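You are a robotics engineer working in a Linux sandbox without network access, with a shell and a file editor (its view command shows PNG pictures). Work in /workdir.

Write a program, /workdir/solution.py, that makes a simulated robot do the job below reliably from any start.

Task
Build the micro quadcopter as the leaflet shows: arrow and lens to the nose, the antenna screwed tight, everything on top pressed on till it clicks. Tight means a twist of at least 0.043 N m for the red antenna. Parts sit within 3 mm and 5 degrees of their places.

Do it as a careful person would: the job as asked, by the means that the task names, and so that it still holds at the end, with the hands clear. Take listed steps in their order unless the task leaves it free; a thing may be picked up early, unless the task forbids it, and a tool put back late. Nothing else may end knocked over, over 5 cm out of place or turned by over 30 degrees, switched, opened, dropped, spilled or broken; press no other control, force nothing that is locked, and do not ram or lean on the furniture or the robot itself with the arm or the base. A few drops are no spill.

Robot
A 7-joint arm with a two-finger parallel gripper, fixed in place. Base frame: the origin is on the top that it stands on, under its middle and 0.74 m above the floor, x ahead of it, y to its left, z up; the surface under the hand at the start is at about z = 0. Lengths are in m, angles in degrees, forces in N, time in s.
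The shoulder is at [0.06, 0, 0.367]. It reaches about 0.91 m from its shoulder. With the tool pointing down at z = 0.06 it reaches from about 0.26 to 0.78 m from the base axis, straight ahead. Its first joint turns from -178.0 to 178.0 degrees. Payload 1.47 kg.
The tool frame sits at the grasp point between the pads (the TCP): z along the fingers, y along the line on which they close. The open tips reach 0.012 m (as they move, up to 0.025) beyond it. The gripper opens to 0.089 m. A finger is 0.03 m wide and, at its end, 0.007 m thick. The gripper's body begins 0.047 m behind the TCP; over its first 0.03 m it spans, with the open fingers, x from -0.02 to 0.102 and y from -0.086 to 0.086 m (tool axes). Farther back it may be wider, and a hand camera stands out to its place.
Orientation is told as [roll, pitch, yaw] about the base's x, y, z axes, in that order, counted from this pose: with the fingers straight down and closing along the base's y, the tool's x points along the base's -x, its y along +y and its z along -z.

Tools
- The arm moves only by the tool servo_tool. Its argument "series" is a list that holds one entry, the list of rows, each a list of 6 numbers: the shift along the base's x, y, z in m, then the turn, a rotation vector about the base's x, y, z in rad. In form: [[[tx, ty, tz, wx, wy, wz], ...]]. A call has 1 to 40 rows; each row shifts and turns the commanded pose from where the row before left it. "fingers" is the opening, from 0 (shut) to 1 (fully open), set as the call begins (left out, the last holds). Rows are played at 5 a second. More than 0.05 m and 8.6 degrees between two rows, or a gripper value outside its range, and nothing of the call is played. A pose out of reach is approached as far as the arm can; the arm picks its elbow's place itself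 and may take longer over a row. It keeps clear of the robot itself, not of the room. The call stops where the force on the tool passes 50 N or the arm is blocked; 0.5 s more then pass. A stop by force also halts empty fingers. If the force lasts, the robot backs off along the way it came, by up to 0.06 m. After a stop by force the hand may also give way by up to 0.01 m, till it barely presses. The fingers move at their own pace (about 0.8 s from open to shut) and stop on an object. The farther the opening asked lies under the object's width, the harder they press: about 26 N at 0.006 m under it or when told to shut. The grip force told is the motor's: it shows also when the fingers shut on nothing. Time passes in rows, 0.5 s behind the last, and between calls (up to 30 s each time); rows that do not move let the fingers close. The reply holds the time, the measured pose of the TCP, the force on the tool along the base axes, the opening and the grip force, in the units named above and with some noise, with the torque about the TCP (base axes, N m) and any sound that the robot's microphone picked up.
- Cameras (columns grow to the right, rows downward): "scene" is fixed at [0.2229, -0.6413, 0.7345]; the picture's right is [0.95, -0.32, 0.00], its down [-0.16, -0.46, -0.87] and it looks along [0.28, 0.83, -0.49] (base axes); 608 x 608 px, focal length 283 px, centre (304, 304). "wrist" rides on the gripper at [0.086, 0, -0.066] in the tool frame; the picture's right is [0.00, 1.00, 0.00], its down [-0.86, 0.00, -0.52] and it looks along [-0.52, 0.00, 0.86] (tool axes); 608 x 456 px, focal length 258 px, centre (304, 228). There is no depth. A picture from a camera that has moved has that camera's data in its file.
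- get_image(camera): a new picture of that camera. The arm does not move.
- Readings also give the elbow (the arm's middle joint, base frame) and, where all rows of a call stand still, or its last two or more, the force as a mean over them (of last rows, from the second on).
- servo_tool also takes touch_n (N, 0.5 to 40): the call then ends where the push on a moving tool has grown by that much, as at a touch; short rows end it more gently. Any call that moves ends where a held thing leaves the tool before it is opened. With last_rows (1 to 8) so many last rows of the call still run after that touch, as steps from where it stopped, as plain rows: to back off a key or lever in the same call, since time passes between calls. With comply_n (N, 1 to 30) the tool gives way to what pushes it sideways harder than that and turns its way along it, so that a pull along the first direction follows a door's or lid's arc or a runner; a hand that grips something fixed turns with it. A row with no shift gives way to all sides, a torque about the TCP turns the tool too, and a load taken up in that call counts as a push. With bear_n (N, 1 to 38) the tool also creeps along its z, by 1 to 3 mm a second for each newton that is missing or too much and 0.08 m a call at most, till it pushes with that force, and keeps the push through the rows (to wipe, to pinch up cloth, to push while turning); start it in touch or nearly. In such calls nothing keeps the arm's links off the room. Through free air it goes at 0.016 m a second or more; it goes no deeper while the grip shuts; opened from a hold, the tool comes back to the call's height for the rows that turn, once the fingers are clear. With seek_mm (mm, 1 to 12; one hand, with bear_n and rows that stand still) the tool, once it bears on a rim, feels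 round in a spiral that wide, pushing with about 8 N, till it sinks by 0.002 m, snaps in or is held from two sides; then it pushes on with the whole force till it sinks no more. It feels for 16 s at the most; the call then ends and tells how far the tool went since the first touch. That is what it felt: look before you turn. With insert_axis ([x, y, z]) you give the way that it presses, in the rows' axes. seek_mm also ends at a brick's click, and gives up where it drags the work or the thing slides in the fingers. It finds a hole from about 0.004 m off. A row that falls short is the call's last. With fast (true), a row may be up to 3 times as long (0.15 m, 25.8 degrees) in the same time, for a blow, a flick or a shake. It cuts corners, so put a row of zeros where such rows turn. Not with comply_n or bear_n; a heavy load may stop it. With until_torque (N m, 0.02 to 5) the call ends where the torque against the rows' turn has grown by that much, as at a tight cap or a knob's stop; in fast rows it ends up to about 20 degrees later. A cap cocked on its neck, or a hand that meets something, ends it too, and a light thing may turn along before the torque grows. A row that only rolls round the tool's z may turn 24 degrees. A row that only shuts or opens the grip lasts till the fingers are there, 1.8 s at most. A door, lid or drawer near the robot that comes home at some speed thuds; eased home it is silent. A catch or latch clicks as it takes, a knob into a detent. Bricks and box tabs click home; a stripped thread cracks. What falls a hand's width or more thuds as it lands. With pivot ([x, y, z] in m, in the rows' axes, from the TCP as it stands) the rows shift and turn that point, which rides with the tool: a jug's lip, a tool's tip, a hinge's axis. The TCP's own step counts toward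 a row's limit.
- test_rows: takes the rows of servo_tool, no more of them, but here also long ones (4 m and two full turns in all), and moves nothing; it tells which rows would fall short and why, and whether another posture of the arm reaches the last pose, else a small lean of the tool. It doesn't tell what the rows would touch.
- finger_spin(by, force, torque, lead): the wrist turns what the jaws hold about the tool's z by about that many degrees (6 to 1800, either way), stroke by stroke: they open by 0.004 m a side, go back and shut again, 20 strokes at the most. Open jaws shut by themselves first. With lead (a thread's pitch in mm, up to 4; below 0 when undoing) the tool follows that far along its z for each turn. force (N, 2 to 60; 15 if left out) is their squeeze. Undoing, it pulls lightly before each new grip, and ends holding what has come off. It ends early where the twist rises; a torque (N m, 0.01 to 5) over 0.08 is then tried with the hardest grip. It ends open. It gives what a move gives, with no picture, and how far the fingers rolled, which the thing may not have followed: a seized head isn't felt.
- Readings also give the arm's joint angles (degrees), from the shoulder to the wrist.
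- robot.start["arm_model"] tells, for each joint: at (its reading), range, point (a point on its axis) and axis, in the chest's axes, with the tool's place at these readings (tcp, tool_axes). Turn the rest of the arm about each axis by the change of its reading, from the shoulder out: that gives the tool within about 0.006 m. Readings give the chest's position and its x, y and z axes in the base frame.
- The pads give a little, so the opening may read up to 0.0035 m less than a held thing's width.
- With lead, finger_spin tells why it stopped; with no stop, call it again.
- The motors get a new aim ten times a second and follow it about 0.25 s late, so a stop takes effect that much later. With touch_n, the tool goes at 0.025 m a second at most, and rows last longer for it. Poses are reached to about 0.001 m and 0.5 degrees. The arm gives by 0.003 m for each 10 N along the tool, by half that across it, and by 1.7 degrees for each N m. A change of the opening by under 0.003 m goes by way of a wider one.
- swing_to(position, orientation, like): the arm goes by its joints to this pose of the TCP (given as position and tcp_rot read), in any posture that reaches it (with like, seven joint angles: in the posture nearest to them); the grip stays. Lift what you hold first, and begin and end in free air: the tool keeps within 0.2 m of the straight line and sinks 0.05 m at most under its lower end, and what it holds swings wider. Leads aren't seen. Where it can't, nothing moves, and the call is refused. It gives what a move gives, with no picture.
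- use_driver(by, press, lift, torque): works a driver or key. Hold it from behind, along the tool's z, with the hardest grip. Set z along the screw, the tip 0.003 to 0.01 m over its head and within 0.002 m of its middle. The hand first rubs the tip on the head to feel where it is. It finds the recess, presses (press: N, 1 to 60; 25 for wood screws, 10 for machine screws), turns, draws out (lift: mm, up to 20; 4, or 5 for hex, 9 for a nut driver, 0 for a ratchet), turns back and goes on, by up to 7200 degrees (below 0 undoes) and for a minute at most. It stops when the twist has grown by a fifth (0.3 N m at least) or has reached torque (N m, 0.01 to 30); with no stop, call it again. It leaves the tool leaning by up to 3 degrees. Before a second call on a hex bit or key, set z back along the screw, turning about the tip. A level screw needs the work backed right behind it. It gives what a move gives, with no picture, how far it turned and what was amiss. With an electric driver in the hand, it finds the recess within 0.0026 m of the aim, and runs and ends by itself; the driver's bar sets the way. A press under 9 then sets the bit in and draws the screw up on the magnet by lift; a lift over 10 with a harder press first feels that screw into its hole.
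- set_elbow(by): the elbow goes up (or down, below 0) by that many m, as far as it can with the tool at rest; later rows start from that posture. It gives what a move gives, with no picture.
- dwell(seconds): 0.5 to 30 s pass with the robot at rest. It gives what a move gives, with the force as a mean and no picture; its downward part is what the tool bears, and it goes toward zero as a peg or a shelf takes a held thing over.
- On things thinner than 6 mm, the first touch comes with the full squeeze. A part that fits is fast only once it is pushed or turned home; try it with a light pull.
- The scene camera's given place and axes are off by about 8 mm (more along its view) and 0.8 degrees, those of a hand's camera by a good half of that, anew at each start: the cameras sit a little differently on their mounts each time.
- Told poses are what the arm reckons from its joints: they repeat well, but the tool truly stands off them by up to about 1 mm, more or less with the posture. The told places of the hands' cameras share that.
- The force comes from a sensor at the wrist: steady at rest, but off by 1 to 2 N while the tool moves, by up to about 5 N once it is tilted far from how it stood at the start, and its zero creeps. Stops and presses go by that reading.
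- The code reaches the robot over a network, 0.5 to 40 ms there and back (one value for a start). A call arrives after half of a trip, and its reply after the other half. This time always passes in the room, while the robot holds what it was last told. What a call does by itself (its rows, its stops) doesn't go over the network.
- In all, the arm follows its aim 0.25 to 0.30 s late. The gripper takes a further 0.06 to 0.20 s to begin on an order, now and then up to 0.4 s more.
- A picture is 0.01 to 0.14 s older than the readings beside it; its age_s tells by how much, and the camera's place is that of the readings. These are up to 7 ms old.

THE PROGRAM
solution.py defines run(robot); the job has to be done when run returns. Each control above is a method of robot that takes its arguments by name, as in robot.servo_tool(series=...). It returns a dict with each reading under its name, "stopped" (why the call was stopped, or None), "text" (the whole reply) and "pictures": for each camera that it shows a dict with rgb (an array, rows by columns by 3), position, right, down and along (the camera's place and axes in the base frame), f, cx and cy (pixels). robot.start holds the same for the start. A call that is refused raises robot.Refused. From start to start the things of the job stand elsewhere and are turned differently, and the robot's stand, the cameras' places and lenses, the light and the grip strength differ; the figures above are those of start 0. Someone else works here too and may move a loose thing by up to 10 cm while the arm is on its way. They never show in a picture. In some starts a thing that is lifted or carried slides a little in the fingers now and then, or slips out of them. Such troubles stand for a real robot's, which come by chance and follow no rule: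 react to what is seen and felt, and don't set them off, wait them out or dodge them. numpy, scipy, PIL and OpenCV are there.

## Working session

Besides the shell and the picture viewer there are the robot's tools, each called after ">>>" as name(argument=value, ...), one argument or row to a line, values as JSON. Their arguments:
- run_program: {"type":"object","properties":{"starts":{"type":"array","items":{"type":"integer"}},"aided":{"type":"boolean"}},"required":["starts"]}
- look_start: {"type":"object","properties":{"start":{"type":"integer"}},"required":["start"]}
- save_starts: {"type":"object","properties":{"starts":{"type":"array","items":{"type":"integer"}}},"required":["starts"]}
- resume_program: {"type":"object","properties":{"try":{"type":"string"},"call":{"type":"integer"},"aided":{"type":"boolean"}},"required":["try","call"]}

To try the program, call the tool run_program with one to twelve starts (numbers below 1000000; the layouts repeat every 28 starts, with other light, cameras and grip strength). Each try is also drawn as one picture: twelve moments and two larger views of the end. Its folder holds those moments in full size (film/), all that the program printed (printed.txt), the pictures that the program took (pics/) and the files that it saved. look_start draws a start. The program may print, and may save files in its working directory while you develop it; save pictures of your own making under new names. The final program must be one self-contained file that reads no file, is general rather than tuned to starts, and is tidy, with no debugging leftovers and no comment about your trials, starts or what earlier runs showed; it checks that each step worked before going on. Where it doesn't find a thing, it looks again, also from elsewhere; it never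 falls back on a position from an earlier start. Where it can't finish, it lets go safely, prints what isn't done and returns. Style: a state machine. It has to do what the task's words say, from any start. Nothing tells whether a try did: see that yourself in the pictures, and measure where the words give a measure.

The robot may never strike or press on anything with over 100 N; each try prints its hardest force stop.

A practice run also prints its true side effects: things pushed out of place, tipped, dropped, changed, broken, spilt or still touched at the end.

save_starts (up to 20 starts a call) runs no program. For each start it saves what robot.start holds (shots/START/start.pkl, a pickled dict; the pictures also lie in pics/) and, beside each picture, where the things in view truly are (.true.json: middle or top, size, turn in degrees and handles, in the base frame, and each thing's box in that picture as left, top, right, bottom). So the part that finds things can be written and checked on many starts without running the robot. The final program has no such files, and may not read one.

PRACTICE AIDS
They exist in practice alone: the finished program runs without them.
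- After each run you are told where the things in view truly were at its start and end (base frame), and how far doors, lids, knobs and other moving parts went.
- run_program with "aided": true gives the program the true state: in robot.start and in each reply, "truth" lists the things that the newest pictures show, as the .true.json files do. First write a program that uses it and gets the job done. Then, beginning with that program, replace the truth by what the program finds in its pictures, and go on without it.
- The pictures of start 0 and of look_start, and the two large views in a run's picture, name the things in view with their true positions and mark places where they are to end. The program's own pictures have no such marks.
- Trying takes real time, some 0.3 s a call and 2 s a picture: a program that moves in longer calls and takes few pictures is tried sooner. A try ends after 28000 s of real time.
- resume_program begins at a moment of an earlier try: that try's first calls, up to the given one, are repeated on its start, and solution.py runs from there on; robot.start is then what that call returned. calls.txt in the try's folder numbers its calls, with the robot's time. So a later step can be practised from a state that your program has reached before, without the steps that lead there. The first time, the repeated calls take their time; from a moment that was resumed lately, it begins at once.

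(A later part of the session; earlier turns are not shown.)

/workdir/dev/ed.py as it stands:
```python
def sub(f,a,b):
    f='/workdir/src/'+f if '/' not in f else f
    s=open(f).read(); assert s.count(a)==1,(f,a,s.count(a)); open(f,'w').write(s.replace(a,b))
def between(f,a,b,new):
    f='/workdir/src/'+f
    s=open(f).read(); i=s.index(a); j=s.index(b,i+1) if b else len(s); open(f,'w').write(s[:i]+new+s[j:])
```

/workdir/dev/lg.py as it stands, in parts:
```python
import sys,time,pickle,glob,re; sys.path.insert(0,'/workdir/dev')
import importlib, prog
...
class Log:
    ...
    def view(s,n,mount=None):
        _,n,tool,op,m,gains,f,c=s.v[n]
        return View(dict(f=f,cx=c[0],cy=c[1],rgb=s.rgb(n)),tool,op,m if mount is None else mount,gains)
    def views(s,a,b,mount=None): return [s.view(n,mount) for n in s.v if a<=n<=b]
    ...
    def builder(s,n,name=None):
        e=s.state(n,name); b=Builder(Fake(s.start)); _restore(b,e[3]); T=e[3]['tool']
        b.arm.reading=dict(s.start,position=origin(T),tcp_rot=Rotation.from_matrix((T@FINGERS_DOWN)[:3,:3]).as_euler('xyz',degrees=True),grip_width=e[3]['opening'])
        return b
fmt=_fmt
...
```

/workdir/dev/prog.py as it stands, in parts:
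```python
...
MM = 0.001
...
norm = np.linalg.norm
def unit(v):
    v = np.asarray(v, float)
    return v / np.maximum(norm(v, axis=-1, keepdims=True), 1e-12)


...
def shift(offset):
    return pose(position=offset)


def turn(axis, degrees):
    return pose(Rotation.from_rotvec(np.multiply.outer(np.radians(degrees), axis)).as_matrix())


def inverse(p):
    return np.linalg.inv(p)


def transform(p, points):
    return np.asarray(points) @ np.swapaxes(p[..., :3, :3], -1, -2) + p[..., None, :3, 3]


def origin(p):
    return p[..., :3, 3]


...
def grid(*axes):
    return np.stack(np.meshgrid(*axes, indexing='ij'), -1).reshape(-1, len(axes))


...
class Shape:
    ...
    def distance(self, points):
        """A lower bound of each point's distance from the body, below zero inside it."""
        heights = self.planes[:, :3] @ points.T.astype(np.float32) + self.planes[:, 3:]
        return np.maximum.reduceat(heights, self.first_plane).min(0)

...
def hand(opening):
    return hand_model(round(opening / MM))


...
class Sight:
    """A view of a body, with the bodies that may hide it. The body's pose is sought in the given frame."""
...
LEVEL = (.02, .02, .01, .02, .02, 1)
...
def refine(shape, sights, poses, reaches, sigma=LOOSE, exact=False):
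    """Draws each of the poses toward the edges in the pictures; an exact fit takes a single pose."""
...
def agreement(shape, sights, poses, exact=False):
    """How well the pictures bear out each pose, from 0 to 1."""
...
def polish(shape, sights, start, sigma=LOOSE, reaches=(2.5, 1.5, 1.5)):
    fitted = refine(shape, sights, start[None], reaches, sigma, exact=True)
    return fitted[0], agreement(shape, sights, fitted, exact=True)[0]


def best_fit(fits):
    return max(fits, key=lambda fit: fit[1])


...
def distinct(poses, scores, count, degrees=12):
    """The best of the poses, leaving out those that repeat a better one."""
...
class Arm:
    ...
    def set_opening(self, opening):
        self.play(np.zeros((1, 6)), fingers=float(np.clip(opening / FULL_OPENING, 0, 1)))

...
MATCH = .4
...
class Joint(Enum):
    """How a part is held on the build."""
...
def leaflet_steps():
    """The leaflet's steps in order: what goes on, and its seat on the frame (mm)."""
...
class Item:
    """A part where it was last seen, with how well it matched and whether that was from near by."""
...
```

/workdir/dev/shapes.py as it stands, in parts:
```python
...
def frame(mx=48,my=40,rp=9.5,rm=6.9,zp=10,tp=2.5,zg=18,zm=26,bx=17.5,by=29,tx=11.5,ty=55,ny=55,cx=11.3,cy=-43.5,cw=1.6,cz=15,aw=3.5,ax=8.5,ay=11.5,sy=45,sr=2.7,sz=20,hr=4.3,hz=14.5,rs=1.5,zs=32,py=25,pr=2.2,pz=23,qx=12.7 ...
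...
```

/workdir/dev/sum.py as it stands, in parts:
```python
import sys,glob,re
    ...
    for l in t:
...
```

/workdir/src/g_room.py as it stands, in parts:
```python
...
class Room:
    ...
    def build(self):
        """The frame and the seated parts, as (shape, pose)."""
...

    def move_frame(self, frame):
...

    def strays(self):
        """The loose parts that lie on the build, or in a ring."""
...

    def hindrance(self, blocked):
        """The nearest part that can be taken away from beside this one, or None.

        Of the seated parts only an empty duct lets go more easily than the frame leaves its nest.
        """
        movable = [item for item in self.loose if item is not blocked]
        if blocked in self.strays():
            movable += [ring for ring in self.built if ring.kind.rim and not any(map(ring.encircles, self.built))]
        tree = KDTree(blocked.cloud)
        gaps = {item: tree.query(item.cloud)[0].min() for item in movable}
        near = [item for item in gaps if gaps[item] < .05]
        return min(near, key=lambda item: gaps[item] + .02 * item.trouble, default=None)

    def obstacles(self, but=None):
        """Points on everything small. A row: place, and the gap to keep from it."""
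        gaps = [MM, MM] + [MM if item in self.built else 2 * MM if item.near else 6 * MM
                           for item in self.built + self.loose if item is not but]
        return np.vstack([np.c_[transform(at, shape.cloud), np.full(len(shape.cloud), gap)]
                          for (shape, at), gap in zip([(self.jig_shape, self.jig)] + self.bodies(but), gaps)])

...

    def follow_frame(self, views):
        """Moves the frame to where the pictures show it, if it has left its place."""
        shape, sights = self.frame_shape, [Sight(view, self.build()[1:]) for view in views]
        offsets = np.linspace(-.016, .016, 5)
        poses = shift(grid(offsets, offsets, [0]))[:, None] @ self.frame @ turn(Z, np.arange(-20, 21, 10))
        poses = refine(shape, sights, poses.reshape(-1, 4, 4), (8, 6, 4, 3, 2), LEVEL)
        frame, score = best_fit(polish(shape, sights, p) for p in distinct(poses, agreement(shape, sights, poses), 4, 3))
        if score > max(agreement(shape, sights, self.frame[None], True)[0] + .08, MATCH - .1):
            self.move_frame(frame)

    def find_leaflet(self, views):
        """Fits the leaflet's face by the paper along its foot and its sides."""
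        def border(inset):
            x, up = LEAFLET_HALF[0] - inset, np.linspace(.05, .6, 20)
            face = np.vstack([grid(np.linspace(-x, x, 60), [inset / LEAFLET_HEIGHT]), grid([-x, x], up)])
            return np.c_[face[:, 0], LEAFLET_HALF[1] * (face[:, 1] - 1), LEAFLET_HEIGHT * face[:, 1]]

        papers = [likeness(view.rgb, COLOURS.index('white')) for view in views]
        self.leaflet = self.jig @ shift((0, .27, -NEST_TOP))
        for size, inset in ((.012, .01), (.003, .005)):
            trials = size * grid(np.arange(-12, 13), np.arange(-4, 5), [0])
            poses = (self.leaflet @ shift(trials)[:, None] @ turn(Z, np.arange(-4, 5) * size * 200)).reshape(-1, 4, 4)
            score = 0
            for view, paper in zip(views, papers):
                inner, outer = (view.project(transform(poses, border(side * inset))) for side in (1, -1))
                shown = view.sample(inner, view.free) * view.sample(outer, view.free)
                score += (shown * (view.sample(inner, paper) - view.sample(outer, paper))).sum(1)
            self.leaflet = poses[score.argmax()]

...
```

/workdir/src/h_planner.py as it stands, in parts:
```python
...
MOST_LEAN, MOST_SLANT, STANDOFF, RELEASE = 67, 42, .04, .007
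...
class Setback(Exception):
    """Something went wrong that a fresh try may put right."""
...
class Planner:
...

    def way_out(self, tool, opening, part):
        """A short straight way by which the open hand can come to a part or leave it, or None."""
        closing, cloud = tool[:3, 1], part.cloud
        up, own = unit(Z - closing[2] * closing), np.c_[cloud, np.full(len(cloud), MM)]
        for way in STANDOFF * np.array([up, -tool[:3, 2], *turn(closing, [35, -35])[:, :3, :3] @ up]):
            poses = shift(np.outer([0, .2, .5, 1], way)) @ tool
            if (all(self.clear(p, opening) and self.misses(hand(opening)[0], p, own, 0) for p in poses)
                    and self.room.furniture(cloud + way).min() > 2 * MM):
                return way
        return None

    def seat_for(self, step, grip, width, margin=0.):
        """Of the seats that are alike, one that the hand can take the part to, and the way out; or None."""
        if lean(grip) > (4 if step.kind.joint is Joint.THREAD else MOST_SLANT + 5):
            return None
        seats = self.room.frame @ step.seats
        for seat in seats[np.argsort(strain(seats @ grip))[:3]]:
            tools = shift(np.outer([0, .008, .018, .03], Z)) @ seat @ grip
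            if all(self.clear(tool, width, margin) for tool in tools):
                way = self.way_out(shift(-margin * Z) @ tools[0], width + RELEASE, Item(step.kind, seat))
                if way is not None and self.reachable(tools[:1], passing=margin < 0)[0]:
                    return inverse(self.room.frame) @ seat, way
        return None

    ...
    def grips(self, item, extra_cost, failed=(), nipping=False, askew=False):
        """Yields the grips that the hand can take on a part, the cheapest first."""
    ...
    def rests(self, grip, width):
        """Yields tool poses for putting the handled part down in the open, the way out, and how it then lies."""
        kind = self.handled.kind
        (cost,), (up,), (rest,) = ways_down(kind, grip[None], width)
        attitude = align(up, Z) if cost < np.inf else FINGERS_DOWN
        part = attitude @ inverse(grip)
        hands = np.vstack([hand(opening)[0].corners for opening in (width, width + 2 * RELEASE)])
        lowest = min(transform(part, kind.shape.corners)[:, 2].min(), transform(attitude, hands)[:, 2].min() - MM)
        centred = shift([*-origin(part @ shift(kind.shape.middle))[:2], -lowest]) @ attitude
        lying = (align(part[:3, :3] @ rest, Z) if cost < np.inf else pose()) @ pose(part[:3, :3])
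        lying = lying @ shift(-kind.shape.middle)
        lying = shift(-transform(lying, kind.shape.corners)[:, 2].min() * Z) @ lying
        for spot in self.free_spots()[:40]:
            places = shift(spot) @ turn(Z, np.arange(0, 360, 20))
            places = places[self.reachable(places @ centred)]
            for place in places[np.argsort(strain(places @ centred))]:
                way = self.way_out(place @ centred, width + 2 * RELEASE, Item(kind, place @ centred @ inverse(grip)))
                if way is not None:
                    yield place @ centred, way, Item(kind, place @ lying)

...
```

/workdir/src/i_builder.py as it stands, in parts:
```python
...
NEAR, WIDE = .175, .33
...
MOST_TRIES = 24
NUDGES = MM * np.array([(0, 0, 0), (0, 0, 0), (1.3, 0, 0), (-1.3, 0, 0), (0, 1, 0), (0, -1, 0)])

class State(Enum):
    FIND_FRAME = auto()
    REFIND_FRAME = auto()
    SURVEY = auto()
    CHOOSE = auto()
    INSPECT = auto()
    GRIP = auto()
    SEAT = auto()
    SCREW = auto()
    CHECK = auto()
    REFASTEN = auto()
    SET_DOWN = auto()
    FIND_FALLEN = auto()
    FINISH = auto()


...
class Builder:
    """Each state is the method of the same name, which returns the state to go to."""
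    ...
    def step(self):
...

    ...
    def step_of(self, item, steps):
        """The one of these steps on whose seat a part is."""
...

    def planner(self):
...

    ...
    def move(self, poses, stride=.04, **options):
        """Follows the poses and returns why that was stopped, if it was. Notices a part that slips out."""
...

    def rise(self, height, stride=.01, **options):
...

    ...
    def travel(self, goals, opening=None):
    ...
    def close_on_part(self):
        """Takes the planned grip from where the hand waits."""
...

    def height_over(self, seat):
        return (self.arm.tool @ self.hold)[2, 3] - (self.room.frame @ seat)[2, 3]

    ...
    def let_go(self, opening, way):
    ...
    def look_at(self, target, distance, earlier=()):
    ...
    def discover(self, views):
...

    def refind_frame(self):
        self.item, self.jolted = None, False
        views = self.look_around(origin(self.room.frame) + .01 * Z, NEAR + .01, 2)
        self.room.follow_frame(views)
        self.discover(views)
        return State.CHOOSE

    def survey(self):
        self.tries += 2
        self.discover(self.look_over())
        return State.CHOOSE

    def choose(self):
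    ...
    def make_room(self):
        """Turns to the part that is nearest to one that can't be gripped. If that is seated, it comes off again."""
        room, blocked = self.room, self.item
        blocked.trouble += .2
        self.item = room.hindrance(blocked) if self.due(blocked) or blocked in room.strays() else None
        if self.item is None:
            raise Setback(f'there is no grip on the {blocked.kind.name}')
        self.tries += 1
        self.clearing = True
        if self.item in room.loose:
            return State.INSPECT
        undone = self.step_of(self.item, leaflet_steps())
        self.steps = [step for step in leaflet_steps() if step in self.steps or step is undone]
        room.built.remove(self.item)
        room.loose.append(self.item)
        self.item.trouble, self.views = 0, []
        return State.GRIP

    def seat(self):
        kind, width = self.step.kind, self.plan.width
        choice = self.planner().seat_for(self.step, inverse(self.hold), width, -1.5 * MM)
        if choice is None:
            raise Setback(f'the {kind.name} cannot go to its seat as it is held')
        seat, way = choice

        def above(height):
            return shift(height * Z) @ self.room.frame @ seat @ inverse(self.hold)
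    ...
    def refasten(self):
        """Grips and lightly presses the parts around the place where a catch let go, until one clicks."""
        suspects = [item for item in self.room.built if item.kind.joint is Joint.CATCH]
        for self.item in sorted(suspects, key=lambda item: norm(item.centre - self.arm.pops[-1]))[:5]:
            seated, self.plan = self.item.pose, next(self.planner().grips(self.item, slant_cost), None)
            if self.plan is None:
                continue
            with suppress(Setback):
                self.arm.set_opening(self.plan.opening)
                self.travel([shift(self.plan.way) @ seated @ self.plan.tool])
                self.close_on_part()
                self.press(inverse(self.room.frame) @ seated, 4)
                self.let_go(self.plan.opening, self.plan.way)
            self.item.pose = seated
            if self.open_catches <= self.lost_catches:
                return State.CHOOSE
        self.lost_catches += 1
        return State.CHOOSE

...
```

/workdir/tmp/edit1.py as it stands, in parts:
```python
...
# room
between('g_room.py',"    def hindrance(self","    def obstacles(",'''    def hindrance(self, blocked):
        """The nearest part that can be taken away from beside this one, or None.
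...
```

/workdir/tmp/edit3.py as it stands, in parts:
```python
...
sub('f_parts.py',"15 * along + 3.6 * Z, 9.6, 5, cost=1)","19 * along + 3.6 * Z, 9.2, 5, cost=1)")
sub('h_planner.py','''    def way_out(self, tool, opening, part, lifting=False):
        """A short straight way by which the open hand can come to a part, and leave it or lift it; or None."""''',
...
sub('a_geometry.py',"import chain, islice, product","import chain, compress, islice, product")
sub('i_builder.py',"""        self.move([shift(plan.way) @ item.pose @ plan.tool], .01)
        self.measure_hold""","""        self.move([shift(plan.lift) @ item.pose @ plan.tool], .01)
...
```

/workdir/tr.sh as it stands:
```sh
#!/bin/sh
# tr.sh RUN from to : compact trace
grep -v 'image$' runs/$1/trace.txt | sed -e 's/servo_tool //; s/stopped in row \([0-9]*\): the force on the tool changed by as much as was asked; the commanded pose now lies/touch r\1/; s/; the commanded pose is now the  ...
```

View /workdir/tmp/m.png

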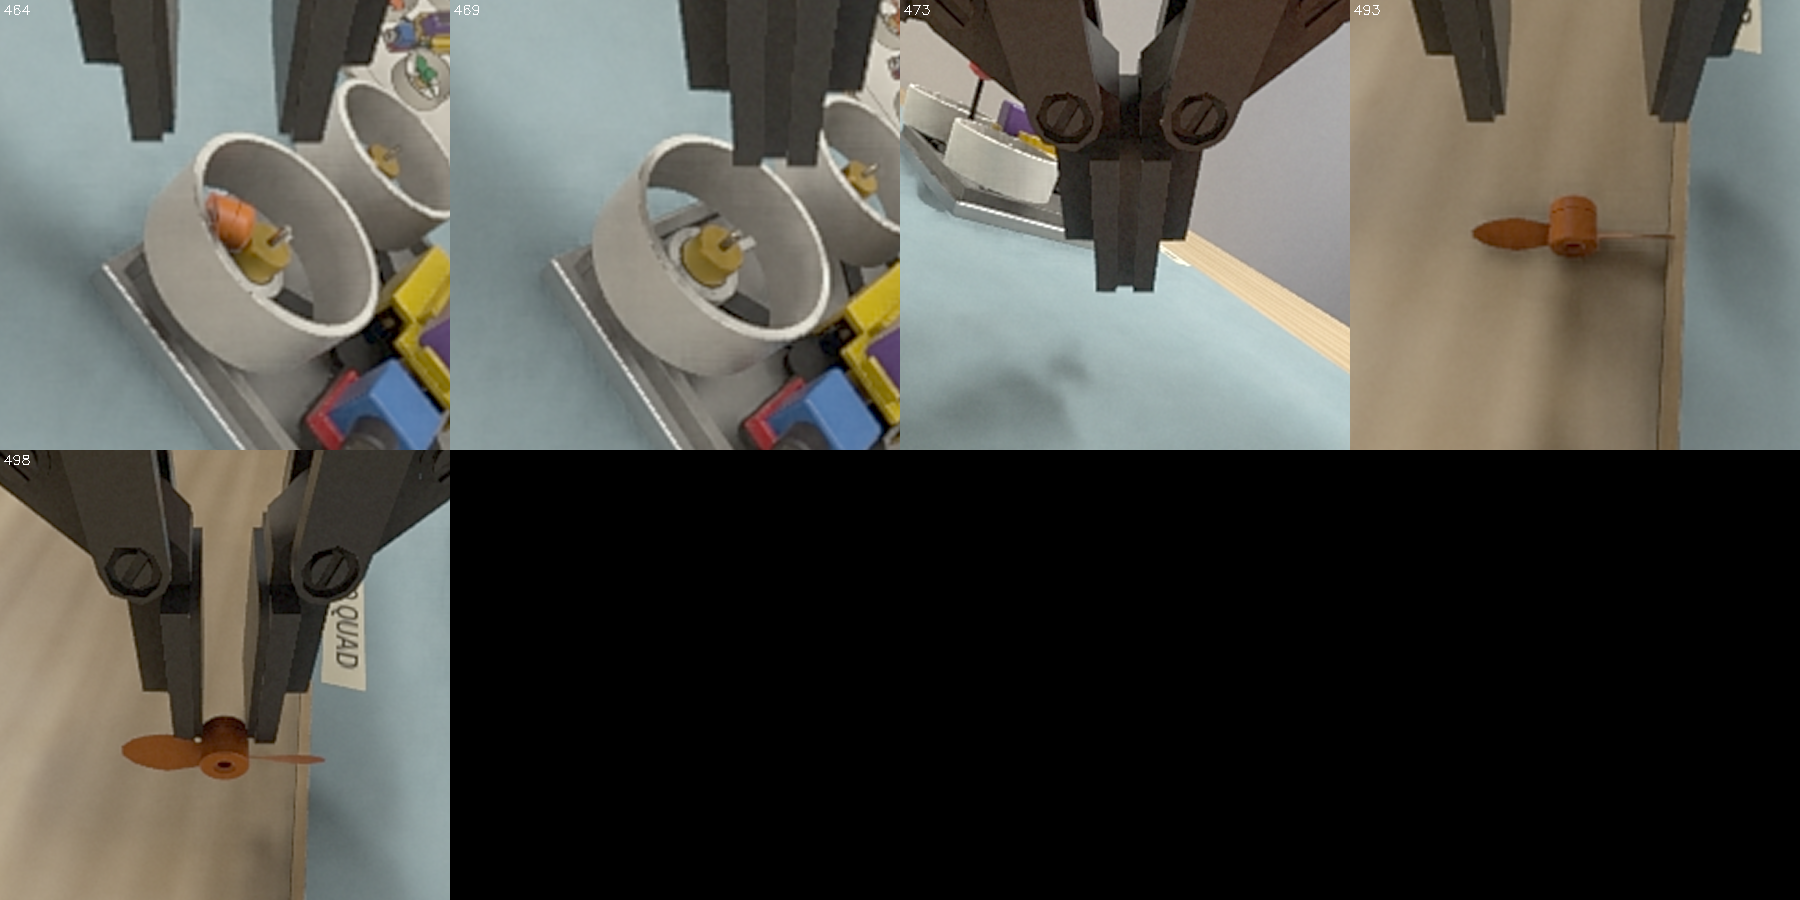

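```bash
cd /workdir && cat > tmp/edit4.py <<'EOF'
import sys; sys.path.insert(0,'/workdir/dev')
from ed import *
sub('h_planner.py','''    def way_out(self, tool, opening, part):
        """A short straight way by which the open hand can come to a part or leave it, or None."""
        closing, cloud = tool[:3, 1], part.cloud
        up, own = unit(Z - closing[2] * closing), np.c_[cloud, np.full(len(cloud), MM)]
''','''    def way_out(self, tool, opening, part, leaving=False):
        """A short straight way by which the open hand can come to a part or leave it, or None."""
        closing, cloud = tool[:3, 1], part.cloud
        gap = hand(opening)[0].distance(transform(inverse(tool), cloud)).min() - .3 * MM if leaving else MM
        up, own = unit(Z - closing[2] * closing), np.c_[cloud, np.full(len(cloud), min(gap, MM))]
''')
sub('h_planner.py',"width + RELEASE, Item(step.kind, seat))","width + RELEASE, Item(step.kind, seat), margin < 0)")
sub('h_planner.py','''                way = self.way_out(place @ centred, width + 2 * RELEASE, Item(kind, place @ centred @ inverse(grip)))
                if way is not None:
                    yield place @ centred, way, Item(kind, place @ lying)''','''                tool = place @ centred
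                way = self.way_out(tool, width + 2 * RELEASE, Item(kind, tool @ inverse(grip)), leaving=True)
                if way is not None:
                    yield tool, way, Item(kind, place @ lying)''')
between('g_room.py',"    def hindrance(self","    def obstacles(",'''    def hindrance(self, blocked):
        """The nearest part that can be taken away from beside this one, or the one that sits on it; or None."""
        uppermost = {item: item for item in self.loose if item is not blocked}
        for item in self.built if blocked in self.strays() else []:
            if item.kind.joint is not Joint.THREAD:
                uppermost[item] = [other for other in self.built if norm((other.centre - item.centre)[:2]) < .015][-1]
        tree = KDTree(blocked.cloud)
        gaps = {item: tree.query(item.cloud)[0].min() + .02 * top.trouble for item, top in uppermost.items()}
        return uppermost.get(min((item for item in gaps if gaps[item] < .05), key=gaps.get, default=None))

''')
sub('i_builder.py',"    REFASTEN = auto()\n","    REFASTEN = auto()\n    UNFASTEN = auto()\n")
between('i_builder.py',"        if self.item in room.loose:\n            return State.INSPECT","    def seat(self)",'''        return State.INSPECT if self.item in room.loose else State.UNFASTEN

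    def unfasten(self):
        """Takes a seated part off. It is rocked until its catch lets go, or it would lift the frame as well."""
        room, item, pops = self.room, self.item, len(self.arm.pops)
        item.trouble += .5
        self.grip_seated()
        seated, tool = item.pose, self.arm.tool
        for rocking in ROCKING if item.kind.joint is Joint.CATCH else ():
            if len(self.arm.pops) == pops:
                self.move([shift(rocking) @ tool], .001, touch_n=8)
        self.move([shift(self.arm.tool[2, 3] * Z - tool[2, 3] * Z) @ tool], .002)
        if item.kind.joint is Joint.CATCH and len(self.arm.pops) == pops:
            self.move([tool], .001, touch_n=3)
            self.let_go(self.plan.opening, self.plan.way)
            item.pose = seated
            raise Setback(f'the {item.kind.name} does not come off')
        undone = self.step_of(item, leaflet_steps())
        self.steps = [step for step in leaflet_steps() if step in self.steps or step is undone]
        room.built.remove(item)
        room.loose.append(item)
        self.rise(STANDOFF)
        return State.SET_DOWN

''')
sub('i_builder.py','''    def height_over(self, seat):''','''    def grip_seated(self):
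        self.plan = next(self.planner().grips(self.item, slant_cost), None)
        if self.plan is None:
            raise Setback(f'there is no grip on the seated {self.item.kind.name}')
        self.arm.set_opening(self.plan.opening)
        self.travel([shift(self.plan.way) @ self.item.pose @ self.plan.tool])
        self.close_on_part()

    def height_over(self, seat):''')
sub('i_builder.py','''            seated, self.plan = self.item.pose, next(self.planner().grips(self.item, slant_cost), None)
            if self.plan is None:
                continue
            with suppress(Setback):
                self.arm.set_opening(self.plan.opening)
                self.travel([shift(self.plan.way) @ seated @ self.plan.tool])
                self.close_on_part()
''','''            seated = self.item.pose
            with suppress(Setback):
                self.grip_seated()
''')
sub('i_builder.py',"NUDGES = ","ROCKING = MM * np.array([(0, 0, 1.5), (3, 0, 1.5), (-3, 0, 1.5), (0, 3, 1.5), (0, -3, 1.5)])\nNUDGES = ")
EOF
python tmp/edit4.py && cat > tmp/x_unf.py <<'EOF'

_choose = Builder.choose
_todo = [-1, 5, -1, 6, 3]
def choose(self):
    if self.jolted: return State.REFIND_FRAME
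    if not _todo: return State.FINISH
    self.item = self.room.built[_todo.pop(0)]; self.clearing = True; self.tries = 0
    return State.UNFASTEN
Builder.choose = choose
EOF
./build.sh; python - <<'EOF'
import sys; sys.path.insert(0,'/workdir/dev')
from lg import *
for name,n,vs in (('029_start60',596,(599,602)),('029_start60',635,(638,641)),('028_start66',477,(480,483)),('022_start60',569,(566,569))):
    L=Log(name); b=L.builder(n); r=b.room
    print(name,agreement(r.frame_shape,[Sight(L.view(k),r.build()[1:]) for k in vs],r.frame[None],True))
L=Log('022_start57'); print([(e[1],e[2]) for e in L.states[-12:]]); b=L.builder(L.states[-8][2]); print([(i.kind.name,fmt(i.pose)) for i in b.room.built])
EOF
```

```text
029_start60 [0.02]
029_start60 [0.05]
028_start66 [0.5]
022_start60 [0.46]
[('choose', 373), ('inspect', 373), ('grip', 379), ('seat', 388), ('check', 397), ('choose', 398), ('inspect', 398), ('grip', 404), ('seat', 413), ('check', 423), ('choose', 424), ('finish', 424)]
[('flight controller', '(423.6,279.5,37.0) tilt 0.0 yaw -0.0'), ('camera', '(423.6,233.0,37.0) tilt 0.0 yaw -0.0'), ('cover', '(423.6,279.5,37.0) tilt 0.0 yaw -0.0'), ('battery', '(423.6,279.5,56.5) tilt 0.0 yaw -0.0'), ('antenna', '(423.6,326.5,42.0) tilt 0.0 yaw -60.0'), ('duct', '(373.6,237.5,37.0) tilt 0.0 yaw 120.0'), ('duct', '(373.6,321.5,37.0) tilt 0.0 yaw 120.0'), ('duct', '(473.6,237.5,37.0) tilt 0.0 yaw 120.0'), ('duct', '(473.6,321.5,37.0) tilt 0.0 yaw -0.0'), ('orange propeller', '(373.6,237.5,51.3) tilt 0.0 yaw -0.0'), ('green propeller', '(373.6,321.5,51.3) tilt 0.0 yaw -0.0')]
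```

```bash
cd /workdir && grep -n "def unfasten" -A 24 src/i_builder.py && cat tmp/x_unf.py && ls runs | tail -4
```

```text
350:    def unfasten(self):
351-        """Takes a seated part off. It is rocked until its catch lets go, or it would lift the frame as well."""
352-        room, item, pops = self.room, self.item, len(self.arm.pops)
353-        item.trouble += .5
354-        self.grip_seated()
355-        seated, tool = item.pose, self.arm.tool
356-        for rocking in ROCKING if item.kind.joint is Joint.CATCH else ():
357-            if len(self.arm.pops) == pops:
358-                self.move([shift(rocking) @ tool], .001, touch_n=8)
359-        self.move([shift(self.arm.tool[2, 3] * Z - tool[2, 3] * Z) @ tool], .002)
360-        if item.kind.joint is Joint.CATCH and len(self.arm.pops) == pops:
361-            self.move([tool], .001, touch_n=3)
362-            self.let_go(self.plan.opening, self.plan.way)
363-            item.pose = seated
364-            raise Setback(f'the {item.kind.name} does not come off')
365-        undone = self.step_of(item, leaflet_steps())
366-        self.steps = [step for step in leaflet_steps() if step in self.steps or step is undone]
367-        room.built.remove(item)
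368-        room.loose.append(item)
369-        self.rise(STANDOFF)
370-        return State.SET_DOWN
371-
372-    def seat(self):
373-        kind, width = self.step.kind, self.plan.width
374-        choice = self.planner().seat_for(self.step, inverse(self.hold), width, -1.5 * MM)

_choose = Builder.choose
_todo = [-1, 5, -1, 6, 3]
def choose(self):
    if self.jolted: return State.REFIND_FRAME
    if not _todo: return State.FINISH
    self.item = self.room.built[_todo.pop(0)]; self.clearing = True; self.tries = 0
    return State.UNFASTEN
Builder.choose = choose
026_start60
027_start66
028_start66
029_start60
```

```bash
cd /workdir && cat > tmp/edit5.py <<'EOF'
import sys; sys.path.insert(0,'/workdir/dev')
from ed import *
between('g_room.py',"    def follow_frame(self","    def find_leaflet(",'''    def follow_frame(self, views):
        """Moves the frame to where the pictures show it, if it has shifted. Returns whether they show it."""
        shape, sights = self.frame_shape, [Sight(view, self.build()[1:]) for view in views]
        offsets = np.linspace(-.024, .024, 7)
        poses = shift(grid(offsets, offsets, [0]))[:, None] @ self.frame @ turn(Z, np.arange(-20, 21, 10))
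        poses = refine(shape, sights, poses.reshape(-1, 4, 4), (8, 6, 4, 3, 2), LEVEL)
        poses = distinct(poses, agreement(shape, sights, poses), 4, 3)
        frame, score = best_fit(polish(shape, sights, p) for p in poses)
        unmoved = agreement(shape, sights, self.frame[None], True)[0]
        if score > max(unmoved + .08, MATCH - .1):
            self.move_frame(frame)
            return True
        return unmoved > MATCH / 2

''')
between('i_builder.py',"    def refind_frame(self","    def survey(",'''    def refind_frame(self):
        self.item, views = None, []
        for _ in range(4):
            views.append(self.look_at(origin(self.room.frame) + .01 * Z, NEAR + .01, views))
            if len(views) > 1 and self.room.follow_frame(views[-2:]):
                self.jolted = False
                self.discover(views)
                return State.CHOOSE
        print('The frame has left its nest.')
        return State.FINISH

''')
between('i_builder.py',"    def unfasten(self","    def seat(self",'''    def unfasten(self):
        """Takes a seated part off. It is rocked until its catch lets go, or it would lift the frame as well."""
        room, item, pops = self.room, self.item, len(self.arm.pops)
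        item.trouble += .5
        self.grip_seated()
        seated, tool = item.pose, self.arm.tool
        for rocking in ROCKING:
            if len(self.arm.pops) == pops:
                self.move([shift(rocking) @ tool], .001, touch_n=8)
        if len(self.arm.pops) == pops:
            self.move([tool], .001, touch_n=8)
            self.let_go(self.plan.opening, self.plan.way)
            item.pose = seated
            raise Setback(f'the {item.kind.name} does not come off')
        undone = self.step_of(item, leaflet_steps())
        self.steps = [step for step in leaflet_steps() if step in self.steps or step is undone]
        room.built.remove(item)
        room.loose.append(item)
        self.move(shift([ROCKING[0], STANDOFF * Z]) @ tool, .004)
        return State.SET_DOWN

''')
sub('g_room.py',"if item.kind.joint is not Joint.THREAD:\n                uppermost","if item.kind.joint is Joint.CATCH:\n                uppermost")
EOF
python tmp/edit5.py && cat > tmp/x_unf.py <<'EOF'

_choose = Builder.choose
_todo = [-1, 6, -1, 5, 3]
def choose(self):
    if self.jolted or not _todo: return _choose(self)
    self.item = self.room.built[_todo.pop(0)]; self.clearing = True; self.tries = 0
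    return State.UNFASTEN
Builder.choose = choose
EOF
python - <<'EOF'
import sys; sys.path.insert(0,'/workdir/dev')
from lg import *
L=Log('022_start57'); print([(e[1],e[2]) for e in L.states[-16:]])
EOF
python dev/resume.py 022_start57:397 +tmp/x_unf.py
```

```text
[('inspect', 349), ('grip', 355), ('seat', 364), ('check', 372), ('choose', 373), ('inspect', 373), ('grip', 379), ('seat', 388), ('check', 397), ('choose', 398), ('inspect', 398), ('grip', 404), ('seat', 413), ('check', 423), ('choose', 424), ('finish', 424)]
resume /workdir/runs/022_start57 call 397 check
```

>>> resume_program(
  try="022_start57",
  call=397,
)

```text
start 57: the program ran to its end; ended at 1069 s after 334 calls; force stops 0; side effects: none; picture: runs/030_start57/film.png
truly, at the start (base frame, m): green flight controller middle [0.632, 0.305, 0.025], turned 153.0 degrees; blue camera middle [0.377, 0.188, 0.028], turned 94.0 degrees; yellow cover middle [0.758, 0.302, 0.013], turned -72.0 degrees; slim purple battery middle [0.616, 0.229, 0.028], turned 62.0 degrees; red antenna middle [0.531, 0.313, 0.048], turned -50.0 degrees; white duct middle [0.241, 0.124, 0.023], turned 10.0 degrees; white duct middle [0.303, 0.225, 0.029], turned -29.0 degrees; white duct middle [0.148, 0.345, 0.029], turned -93.0 degrees; white duct middle [0.285, 0.305, 0.029], turned 0.0 degrees; orange propeller middle [0.539, 0.378, 0.025], turned 42.0 degrees; orange propeller middle [0.479, 0.379, 0.025], turned -23.0 degrees; green propeller middle [0.635, 0.123, 0.007], turned -144.0 degrees; green propeller middle [0.46, 0.133, 0.02], turned -91.0 degrees; carbon frame middle [0.425, 0.28, 0.042], turned 0.0 degrees; blue jig board middle [0.425, 0.28, 0.017], turned 0.0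 degrees; quadcopter leaflet middle [0.436, 0.565, 0.133], turned 1.0 degrees
truly, at the end (base frame, m): blue camera middle [0.425, 0.229, 0.047], turned 0.0 degrees; yellow cover middle [0.425, 0.28, 0.05], turned 1.0 degrees; slim purple battery middle [0.425, 0.28, 0.066], turned 0.0 degrees; red antenna middle [0.425, 0.327, 0.072], turned -26.0 degrees; white duct middle [0.475, 0.322, 0.048], turned 0.0 degrees; white duct middle [0.375, 0.238, 0.048], turned 2.0 degrees; white duct middle [0.475, 0.238, 0.048], turned 0.0 degrees; white duct middle [0.375, 0.322, 0.048], turned 120.0 degrees; orange propeller middle [0.475, 0.322, 0.058], turned 0.0 degrees; orange propeller middle [0.383, 0.254, 0.042], turned -28.0 degrees; green propeller middle [0.475, 0.238, 0.058], turned -180.0 degrees; green propeller middle [0.374, 0.325, 0.06], turned -176.0 degrees; carbon frame middle [0.425, 0.28, 0.042], turned 0.0 degrees; blue jig board middle [0.425, 0.28, 0.017], turned 0.0 degrees; quadcopter leaflet middle [0.436, 0.565, 0.133], turned 1.0 degrees
UNFASTEN: the green propeller does not come off
UNFASTEN: the green propeller does not come off
Not done: a catch that has let go, a catch that has let go.
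clock 1068.8 calls 731 cpu 41 rss 294
```

```bash
cd /workdir && ./tr.sh 030_start57 397 520 175 | grep -v "fingers: 1.0" | sed 's/ j=\[[^]]*\]//'; python dev/sum.py 030
```

```text
== check #397 t=0 tries=0 built=11 green propeller (473.7,237.6,51.9) tilt 0.1 yaw -0.1 score 0.68
  on_seat True clicked=True score 0.76 off (0.1,0.3,0.6) tilt 0.2 yaw 0.2
== choose #398 t=0 tries=0 built=12 
== unfasten #398 t=0 tries=0 built=12 green propeller (473.6,237.5,51.3) tilt 0.0 yaw -0.0 score 0.68
  #399 t=639.7 1 {fingers: 0.252} p=[0.4675,0.2341,0.1251] rot=[-0.3,-9.8,-149.9] F=[-0.2,0.1,0.1] w=0.0228 g=0.0
  #401 t=641.8 7 p=[0.4744,0.2378,0.1197] rot=[0.1,-0.1,180.0] F=[-0.4,0.1,0.3] w=0.0228 g=0.2
  #403 t=644.1 9 {touch_n: 4} p=[0.4741,0.2375,0.0804] rot=[0.1,-0.1,180.0] F=[0.0,0.0,0.5] w=0.0228 g=0.0
  #404 t=645.5 1 {fingers: 0.0} p=[0.4738,0.2376,0.0802] rot=[0.1,-0.1,180.0] F=[0.2,-0.8,0.6] w=0.0121 g=28.1
  #405 t=646.4 2 {touch_n: 8} p=[0.4737,0.2379,0.0815] rot=[0.1,-0.1,-180.0] F=[0.2,-0.2,-0.6] w=0.0121 g=28.1
  #406 t=647.8 4 {touch_n: 8} p=[0.4747,0.2378,0.0803] rot=[0.1,-0.6,-179.9] F=[-4.2,0.3,-0.3] w=0.0121 g=27.8
  #407 t=649.5 6 {touch_n: 8} p=[0.4729,0.2379,0.0827] rot=[0.1,0.1,179.9] F=[2.2,0.2,-0.4] w=0.0121 g=27.5
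  #408 t=650.9 4 {touch_n: 8} p=[0.4735,0.2385,0.0815] rot=[0.3,-0.2,179.9] F=[0.1,-3.4,0.5] w=0.0121 g=27.8
  #409 t=652.6 6 {touch_n: 8} p=[0.4738,0.2375,0.0813] rot=[-0.1,-0.2,-179.9] F=[-0.7,3.6,-1.9] w=0.0121 g=28.1
  #410 t=653.8 3 {touch_n: 8} p=[0.4741,0.2375,0.0803] rot=[0.0,-0.2,180.0] F=[-0.4,1.1,0.1] w=0.0121 g=28.2
  #411 t=655.1 1 {fingers: 0.252} p=[0.4741,0.2375,0.0803] rot=[0.0,-0.1,180.0] F=[-0.2,0.4,0.2] w=0.0219 g=0.1
  #412 t=656.6 5 p=[0.474,0.2377,0.1206] rot=[0.0,-0.1,180.0] F=[-0.2,0.3,0.2] w=0.0219 g=0.1
  !! unfasten: the green propeller does not come off
== choose #412 t=656.6 tries=1 built=12 green propeller (473.6,237.5,51.3) tilt 0.0 yaw -0.0 score 0.68
== refind_frame #412 t=656.6 tries=1 built=12 green propeller (473.6,237.5,51.3) tilt 0.0 yaw -0.0 score 0.68
  follow_frame 1.0s (423.6,279.5,26.0) tilt 0.0 yaw -0.0
  discover 0.0s missing 0 frame (423.6,279.5,26.0) tilt 0.0 yaw -0.0
     orange propeller (538.0,377.8,18.1) tilt 0.0 yaw 42.7 0.84
== choose #418 t=662.4 tries=1 built=12 
== unfasten #418 t=662.4 tries=0 built=12 duct (373.6,321.5,37.0) tilt 0.0 yaw 120.0 score 0.81
  #419 t=665.0 1 {fingers: 0.832} p=[0.4151,0.2929,0.1353] rot=[0.0,0.0,-45.1] F=[-0.1,0.1,0.4] w=0.074 g=0.2
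  #421 t=669.4 19 p=[0.3749,0.322,0.1066] rot=[-0.1,0.2,-165.1] F=[0.0,0.5,0.6] w=0.074 g=0.2
  #423 t=671.8 9 {touch_n: 4} p=[0.3746,0.3218,0.0657] rot=[-0.1,0.2,-165.1] F=[-0.2,0.2,0.5] w=0.074 g=0.1
  #424 t=673.4 1 {fingers: 0.0} p=[0.3747,0.3217,0.0659] rot=[0.0,0.2,-165.0] F=[-0.3,0.4,0.7] w=0.0568 g=27.5
  #425 t=674.4 2 {touch_n: 8} p=[0.3747,0.3217,0.0662] rot=[-0.1,0.1,-165.0] F=[-0.1,0.4,-1.1] w=0.0568 g=27.9
  #426 t=675.7 4 {touch_n: 8} p=[0.3756,0.3218,0.067] rot=[0.0,-0.1,-164.9] F=[-4.8,-0.2,0.3] w=0.0568 g=28.5 HEARD pop
  #427 t=678.5 11 p=[0.3764,0.3214,0.1059] rot=[-0.1,0.2,-165.0] F=[-0.2,0.4,0.2] w=0.0568 g=27.9 HEARD pop
== set_down #427 t=678.5 tries=0 built=11 duct (373.6,321.5,37.0) tilt 0.0 yaw 120.0 score 0.81
  #429 t=681.5 12 p=[0.586,0.2199,0.0721] rot=[0.2,0.5,-160.5] F=[-0.2,0.7,0.5] w=0.0568 g=28.0
  hold moved 1.40 turned 0.4 score 0.67 part (586.0,219.9,44.2) tilt 0.7 yaw 124.4
  #431 t=683.5 6 {touch_n: 3} p=[0.5863,0.2198,0.0493] rot=[0.1,0.4,-160.4] F=[-0.4,0.2,0.2] w=0.0568 g=27.9
  #432 t=685.0 4 {touch_n: 2} p=[0.5861,0.22,0.0466] rot=[0.1,0.4,-160.4] F=[0.0,0.3,0.7] w=0.0568 g=27.2 STOP touch r4 on the rows line,as far along 
  #433 t=686.2 1 {fingers: 0.81} p=[0.5861,0.22,0.0465] rot=[0.1,0.4,-160.4] F=[-0.3,0.3,0.5] w=0.0721 g=0.0
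  #434 t=687.6 4 p=[0.5856,0.2199,0.087] rot=[-0.1,0.0,-160.4] F=[0.1,0.6,0.4] w=0.0721 g=0.1
== choose #434 t=687.6 tries=1 built=11 duct (586.0,220.0,18.7) tilt 0.6 yaw 124.5 score 0.81
== refind_frame #434 t=687.6 tries=1 built=11 duct (586.0,220.0,18.7) tilt 0.6 yaw 124.5 score 0.81
  follow_frame 1.0s (423.6,279.5,26.0) tilt 0.0 yaw -0.0
  discover 0.0s missing 0 frame (423.6,279.5,26.0) tilt 0.0 yaw -0.0
     duct (586.0,220.0,18.7) tilt 0.6 yaw 124.5 0.81
== choose #440 t=694.1 tries=1 built=11 
== unfasten #440 t=694.1 tries=0 built=11 green propeller (473.6,237.5,51.3) tilt 0.0 yaw -0.0 score 0.68
  #441 t=696.9 1 {fingers: 0.252} p=[0.4114,0.291,0.1357] rot=[0.0,-0.4,-30.0] F=[-0.2,0.3,0.3] w=0.0219 g=0.0
  #443 t=701.7 21 p=[0.4737,0.2378,0.1204] rot=[-0.1,-0.2,-179.9] F=[-0.2,0.5,0.2] w=0.0219 g=0.1
  #445 t=704.1 9 {touch_n: 4} p=[0.4737,0.2383,0.0793] rot=[-0.1,-0.2,-179.8] F=[-0.1,0.2,0.4] w=0.0219 g=0.0
  #446 t=705.0 1 {fingers: 0.0} p=[0.4736,0.2382,0.0792] rot=[-0.1,-0.2,-179.8] F=[-0.3,0.2,0.3] w=0.0121 g=28.3
  #447 t=706.0 2 {touch_n: 8} p=[0.4735,0.238,0.0804] rot=[-0.1,-0.2,-179.8] F=[-0.3,0.5,0.2] w=0.0121 g=28.2
  #448 t=707.3 4 {touch_n: 8} p=[0.4743,0.2382,0.0795] rot=[0.0,-0.6,-179.7] F=[-4.8,0.0,0.2] w=0.0121 g=27.8
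  #449 t=709.0 6 {touch_n: 8} p=[0.4727,0.2383,0.0814] rot=[0.0,0.0,-179.8] F=[2.1,-0.3,-0.6] w=0.0121 g=28.0
  #450 t=710.4 4 {touch_n: 8} p=[0.4733,0.2384,0.0802] rot=[0.2,-0.3,-179.8] F=[-0.1,-3.1,0.4] w=0.0121 g=28.5
  #451 t=712.1 6 {touch_n: 8} p=[0.4734,0.2371,0.0801] rot=[-0.2,-0.2,-179.7] F=[-0.1,2.4,-1.1] w=0.0121 g=28.1
  #452 t=713.5 3 {touch_n: 8} p=[0.4735,0.238,0.0793] rot=[-0.2,-0.2,-179.7] F=[0.2,-0.7,-0.4] w=0.0121 g=28.0
  #453 t=714.9 1 {fingers: 0.252} p=[0.4735,0.238,0.0793] rot=[-0.2,-0.2,-179.7] F=[0.0,0.2,0.3] w=0.0219 g=0.1
  #454 t=716.5 5 p=[0.4734,0.2384,0.1194] rot=[-0.2,-0.2,-179.7] F=[-0.2,0.4,0.3] w=0.0219 g=0.0
  !! unfasten: the green propeller does not come off
== choose #454 t=716.5 tries=1 built=11 green propeller (473.6,237.5,51.3) tilt 0.0 yaw -0.0 score 0.68
== refind_frame #454 t=716.5 tries=1 built=11 green propeller (473.6,237.5,51.3) tilt 0.0 yaw -0.0 score 0.68
  follow_frame 1.0s (423.6,279.5,26.0) tilt 0.0 yaw -0.0
== choose #460 t=722.2 tries=1 built=11 
== unfasten #460 t=722.2 tries=0 built=11 duct (373.6,237.5,37.0) tilt 0.0 yaw 120.0 score 0.82
  #461 t=724.7 1 {fingers: 0.832} p=[0.4158,0.2921,0.1359] rot=[-0.1,-0.1,-44.9] F=[-0.1,0.3,0.3] w=0.0736 g=0.0
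  #463 t=728.5 16 p=[0.3738,0.2368,0.1061] rot=[-0.1,-0.1,-150.3] F=[-0.1,0.3,0.4] w=0.0736 g=0.0
  #465 t=730.7 8 {touch_n: 4} p=[0.3749,0.2374,0.0664] rot=[0.0,0.0,-150.2] F=[-0.3,0.3,0.4] w=0.0736 g=0.1
  #466 t=731.5 1 {touch_n: 4} p=[0.3748,0.2373,0.0664] rot=[0.0,0.0,-150.2] F=[-0.2,0.3,0.3] w=0.0736 g=0.0
  #467 t=733.1 1 {fingers: 0.0} p=[0.3748,0.2373,0.0666] rot=[0.0,0.0,-150.2] F=[-0.4,0.3,0.6] w=0.0571 g=27.6
  #468 t=734.3 3 {touch_n: 8} p=[0.3744,0.2371,0.0669] rot=[0.0,-0.1,-150.2] F=[-0.5,0.3,-0.8] w=0.0571 g=27.8
  #469 t=735.6 4 {touch_n: 8} p=[0.3756,0.2371,0.0677] rot=[-0.2,-0.4,-150.1] F=[-5.3,0.9,0.2] w=0.0571 g=27.2 HEARD pop
  #470 t=738.4 11 p=[0.3793,0.2402,0.1068] rot=[0.0,1.0,-150.0] F=[6.3,6.1,-4.7] w=0.0568 g=26.6
== set_down #470 t=738.4 tries=0 built=10 duct (373.6,237.5,37.0) tilt 0.0 yaw 120.0 score 0.82
  #472 t=740.8 9 p=[0.2209,0.3382,0.0722] rot=[0.0,-0.6,-111.4] F=[-0.3,0.3,0.2] w=0.0568 g=27.2 HEARD pop
  hold moved 1.11 turned 1.5 score 0.67 part (220.7,337.9,43.2) tilt 0.4 yaw 157.4
  #475 t=742.3 3 p=[0.2243,0.3398,0.0721] rot=[0.2,-0.7,-116.9] F=[0.0,0.2,0.2] w=0.0568 g=27.2
  hold moved 0.23 turned 3.2 score 0.67 part (224.2,339.6,43.2) tilt 0.2 yaw 155.1
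  #478 t=743.7 3 p=[0.2243,0.3397,0.072] rot=[0.3,-0.7,-111.4] F=[-0.2,0.4,0.1] w=0.0568 g=27.6
  hold moved 0.33 turned 0.2 score 0.68 part (224.2,339.8,43.3) tilt 0.1 yaw 160.7
  #480 t=745.7 6 {touch_n: 3} p=[0.2241,0.3393,0.0499] rot=[0.3,-0.6,-111.4] F=[-0.3,0.4,0.2] w=0.0568 g=27.5
  #481 t=747.2 5 {touch_n: 2} p=[0.224,0.3395,0.0476] rot=[0.3,-0.7,-111.5] F=[-0.2,0.6,0.4] w=0.0568 g=27.3 STOP touch r5 on the rows line,as far alo
  #482 t=748.1 1 {fingers: 0.81} p=[0.2239,0.3395,0.0475] rot=[0.3,-0.7,-111.5] F=[-0.3,0.6,0.3] w=0.0721 g=0.0
  #483 t=749.5 4 p=[0.2232,0.3384,0.0872] rot=[0.3,-0.7,-111.4] F=[0.1,0.5,0.4] w=0.0721 g=0.0
== choose #483 t=749.5 tries=1 built=10 duct (223.9,339.6,18.9) tilt 0.1 yaw 160.6 score 0.82
== refind_frame #483 t=749.5 tries=1 built=10 duct (223.9,339.6,18.9) tilt 0.1 yaw 160.6 score 0.82
  follow_frame 1.0s (423.6,279.5,26.0) tilt 0.0 yaw -0.0
  discover 0.0s missing 0 frame (423.6,279.5,26.0) tilt 0.0 yaw -0.0
     duct (223.9,339.6,18.9) tilt 0.1 yaw 160.6 0.82
== choose #489 t=757.8 tries=1 built=10 
== unfasten #489 t=757.8 tries=0 built=10 battery (423.6,279.5,56.5) tilt 0.0 yaw -0.0 score 0.89
  #490 t=760.3 1 {fingers: 0.367} p=[0.4236,0.2641,0.1356] rot=[0.1,0.2,105.0] F=[-0.2,0.3,0.4] w=0.0328 g=0.1
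  #492 t=765.5 23 p=[0.4237,0.2791,0.1289] rot=[0.1,0.0,-90.1] F=[-0.1,0.3,0.4] w=0.0328 g=0.1
  #494 t=767.7 8 {touch_n: 4} p=[0.4235,0.2791,0.0896] rot=[0.1,0.0,-90.1] F=[-0.1,0.5,0.3] w=0.0328 g=0.0
  #495 t=768.8 1 {fingers: 0.0} p=[0.4235,0.2791,0.0905] rot=[0.2,0.1,-90.1] F=[0.4,0.5,1.8] w=0.0172 g=27.7 HEARD pop,pop
  #496 t=771.6 11 p=[0.4238,0.2788,0.1311] rot=[0.1,0.1,-90.1] F=[-0.1,0.5,0.0] w=0.0168 g=28.0
== set_down #496 t=771.6 tries=0 built=9 battery (423.6,279.5,56.5) tilt 0.0 yaw -0.0 score 0.89
  #498 t=774.4 11 p=[0.6239,0.3399,0.0776] rot=[0.0,0.5,-153.3] F=[-0.2,0.5,0.3] w=0.0168 g=27.6
  hold moved 1.31 turned 1.2 score 0.76 part (623.3,339.6,43.9) tilt 0.7 yaw -63.0
  #500 t=776.3 6 {touch_n: 3} p=[0.6237,0.3395,0.0552] rot=[0.2,0.0,-153.2] F=[-0.1,0.3,0.2] w=0.0168 g=27.8
  #501 t=777.8 5 {touch_n: 2} p=[0.6232,0.3395,0.0509] rot=[0.2,0.0,-153.7] F=[-0.1,0.3,0.1] w=0.0168 g=27.7
  #502 t=779.0 1 {fingers: 0.344} p=[0.6232,0.3395,0.0509] rot=[0.2,0.0,-153.7] F=[-0.1,0.4,0.5] w=0.0308 g=0.0
  #503 t=780.3 4 p=[0.6233,0.3397,0.0903] rot=[0.2,0.0,-153.7] F=[-0.2,0.5,0.4] w=0.0308 g=0.2
== choose #503 t=780.3 tries=1 built=9 battery (622.4,339.0,17.2) tilt 1.3 yaw -63.4 score 0.89
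== refind_frame #503 t=780.3 tries=1 built=9 battery (622.4,339.0,17.2) tilt 1.3 yaw -63.4 score 0.89
  follow_frame 1.0s (423.6,279.5,26.0) tilt 0.0 yaw -0.0
  discover 0.0s missing 0 frame (423.6,279.5,26.0) tilt 0.0 yaw -0.0
     battery (622.4,339.0,17.2) tilt 1.3 yaw -63.4 0.89
== choose #509 t=787.0 tries=1 built=9 
== refasten #509 t=787.0 tries=1 built=9 
  #510 t=789.7 1 {fingers: 0.612} p=[0.4116,0.2904,0.1362] rot=[0.1,0.0,-30.2] F=[0.0,0.5,0.4] w=0.0541 g=0.0
  #512 t=792.4 10 p=[0.4242,0.2793,0.1138] rot=[0.1,0.2,-90.2] F=[0.0,0.4,0.4] w=0.0541 g=0.1
  #514 t=794.5 8 {touch_n: 4} p=[0.4239,0.2793,0.0744] rot=[0.1,0.2,-90.1] F=[-0.1,0.6,0.5] w=0.0541 g=0.0
  #515 t=796.2 1 {fingers: 0.0} p=[0.4238,0.2791,0.0739] rot=[0.1,0.2,-90.1] F=[-0.1,0.6,0.7] w=0.0384 g=27.4
  #516 t=797.0 1 p=[0.4238,0.2791,0.0739] rot=[0.1,0.2,-90.1] F=[-0.2,0.5,0.6] w=0.0384 g=27.6
  #517 t=797.7 1 p=[0.4239,0.2793,0.0742] rot=[0.3,0.2,-90.1] F=[-0.7,0.3,3.2] w=0.0384 g=27.6 HEARD snap
  pressed clicked=True height 0.3
  #518 t=798.8 1 {fingers: 0.612} p=[0.4234,0.2788,0.0723] rot=[0.1,-0.1,-90.1] F=[0.0,0.5,0.5] w=0.0547 g=0.1
  #519 t=800.2 4 p=[0.4232,0.2787,0.1126] rot=[0.1,0.0,-90.1] F=[-0.1,0.5,0.5] w=0.0547 g=0.1
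  #520 t=806.8 1 {fingers: 0.308} p=[0.4231,0.2785,0.1124] rot=[0.1,-0.1,-90.1] F=[-0.3,0.7,0.5] w=0.0275 g=0.1
030_start57 snaps 7 pops 7 maxF 6.7 last finish#729 
  unfasten#398 green propeller !! unfasten: the green propeller does not come off
  unfasten#418 duct #426 HEARD pop
  unfasten#418 duct #427 HEARD pop
  set_down#427 duct tries=0
  unfasten#440 green propeller !! unfasten: the green propeller does not come off
  unfasten#460 duct #469 HEARD pop
  set_down#470 duct tries=0
  set_down#470 duct #472 HEARD pop
  unfasten#489 battery #495 HEARD pop, pop
  set_down#496 battery tries=0
  refasten#509  tries=1
  refasten#552  tries=1
  seat#616 battery #627 HEARD pop
  refasten#629  tries=0
  refasten#629  #635 HEARD pop
  refasten#629  #637 HEARD snap, snap
```

```bash
cd /workdir && cat > tmp/edit6.py <<'EOF'
import sys; sys.path.insert(0,'/workdir/dev')
from ed import *
between('g_room.py',"    def hindrance(self","    def obstacles(",'''    def hindrance(self, blocked):
        """The nearest part that can be taken away from beside this one, or None.

        Of the seated parts only an empty duct comes off without disturbing the rest.
        """
        movable = [item for item in self.loose if item is not blocked]
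        if blocked in self.strays():
            movable += [ring for ring in self.built if ring.kind.rim and not any(map(ring.encircles, self.built))]
        tree = KDTree(blocked.cloud)
        gaps = {item: tree.query(item.cloud)[0].min() + .02 * item.trouble for item in movable}
        return min((item for item in gaps if gaps[item] < .05), key=gaps.get, default=None)

''')
sub('i_builder.py','"""Takes a seated part off. It is rocked','"""Takes a seated duct off. It is rocked')
EOF
python tmp/edit6.py && ./mk.sh
```

```text
(no output)
```

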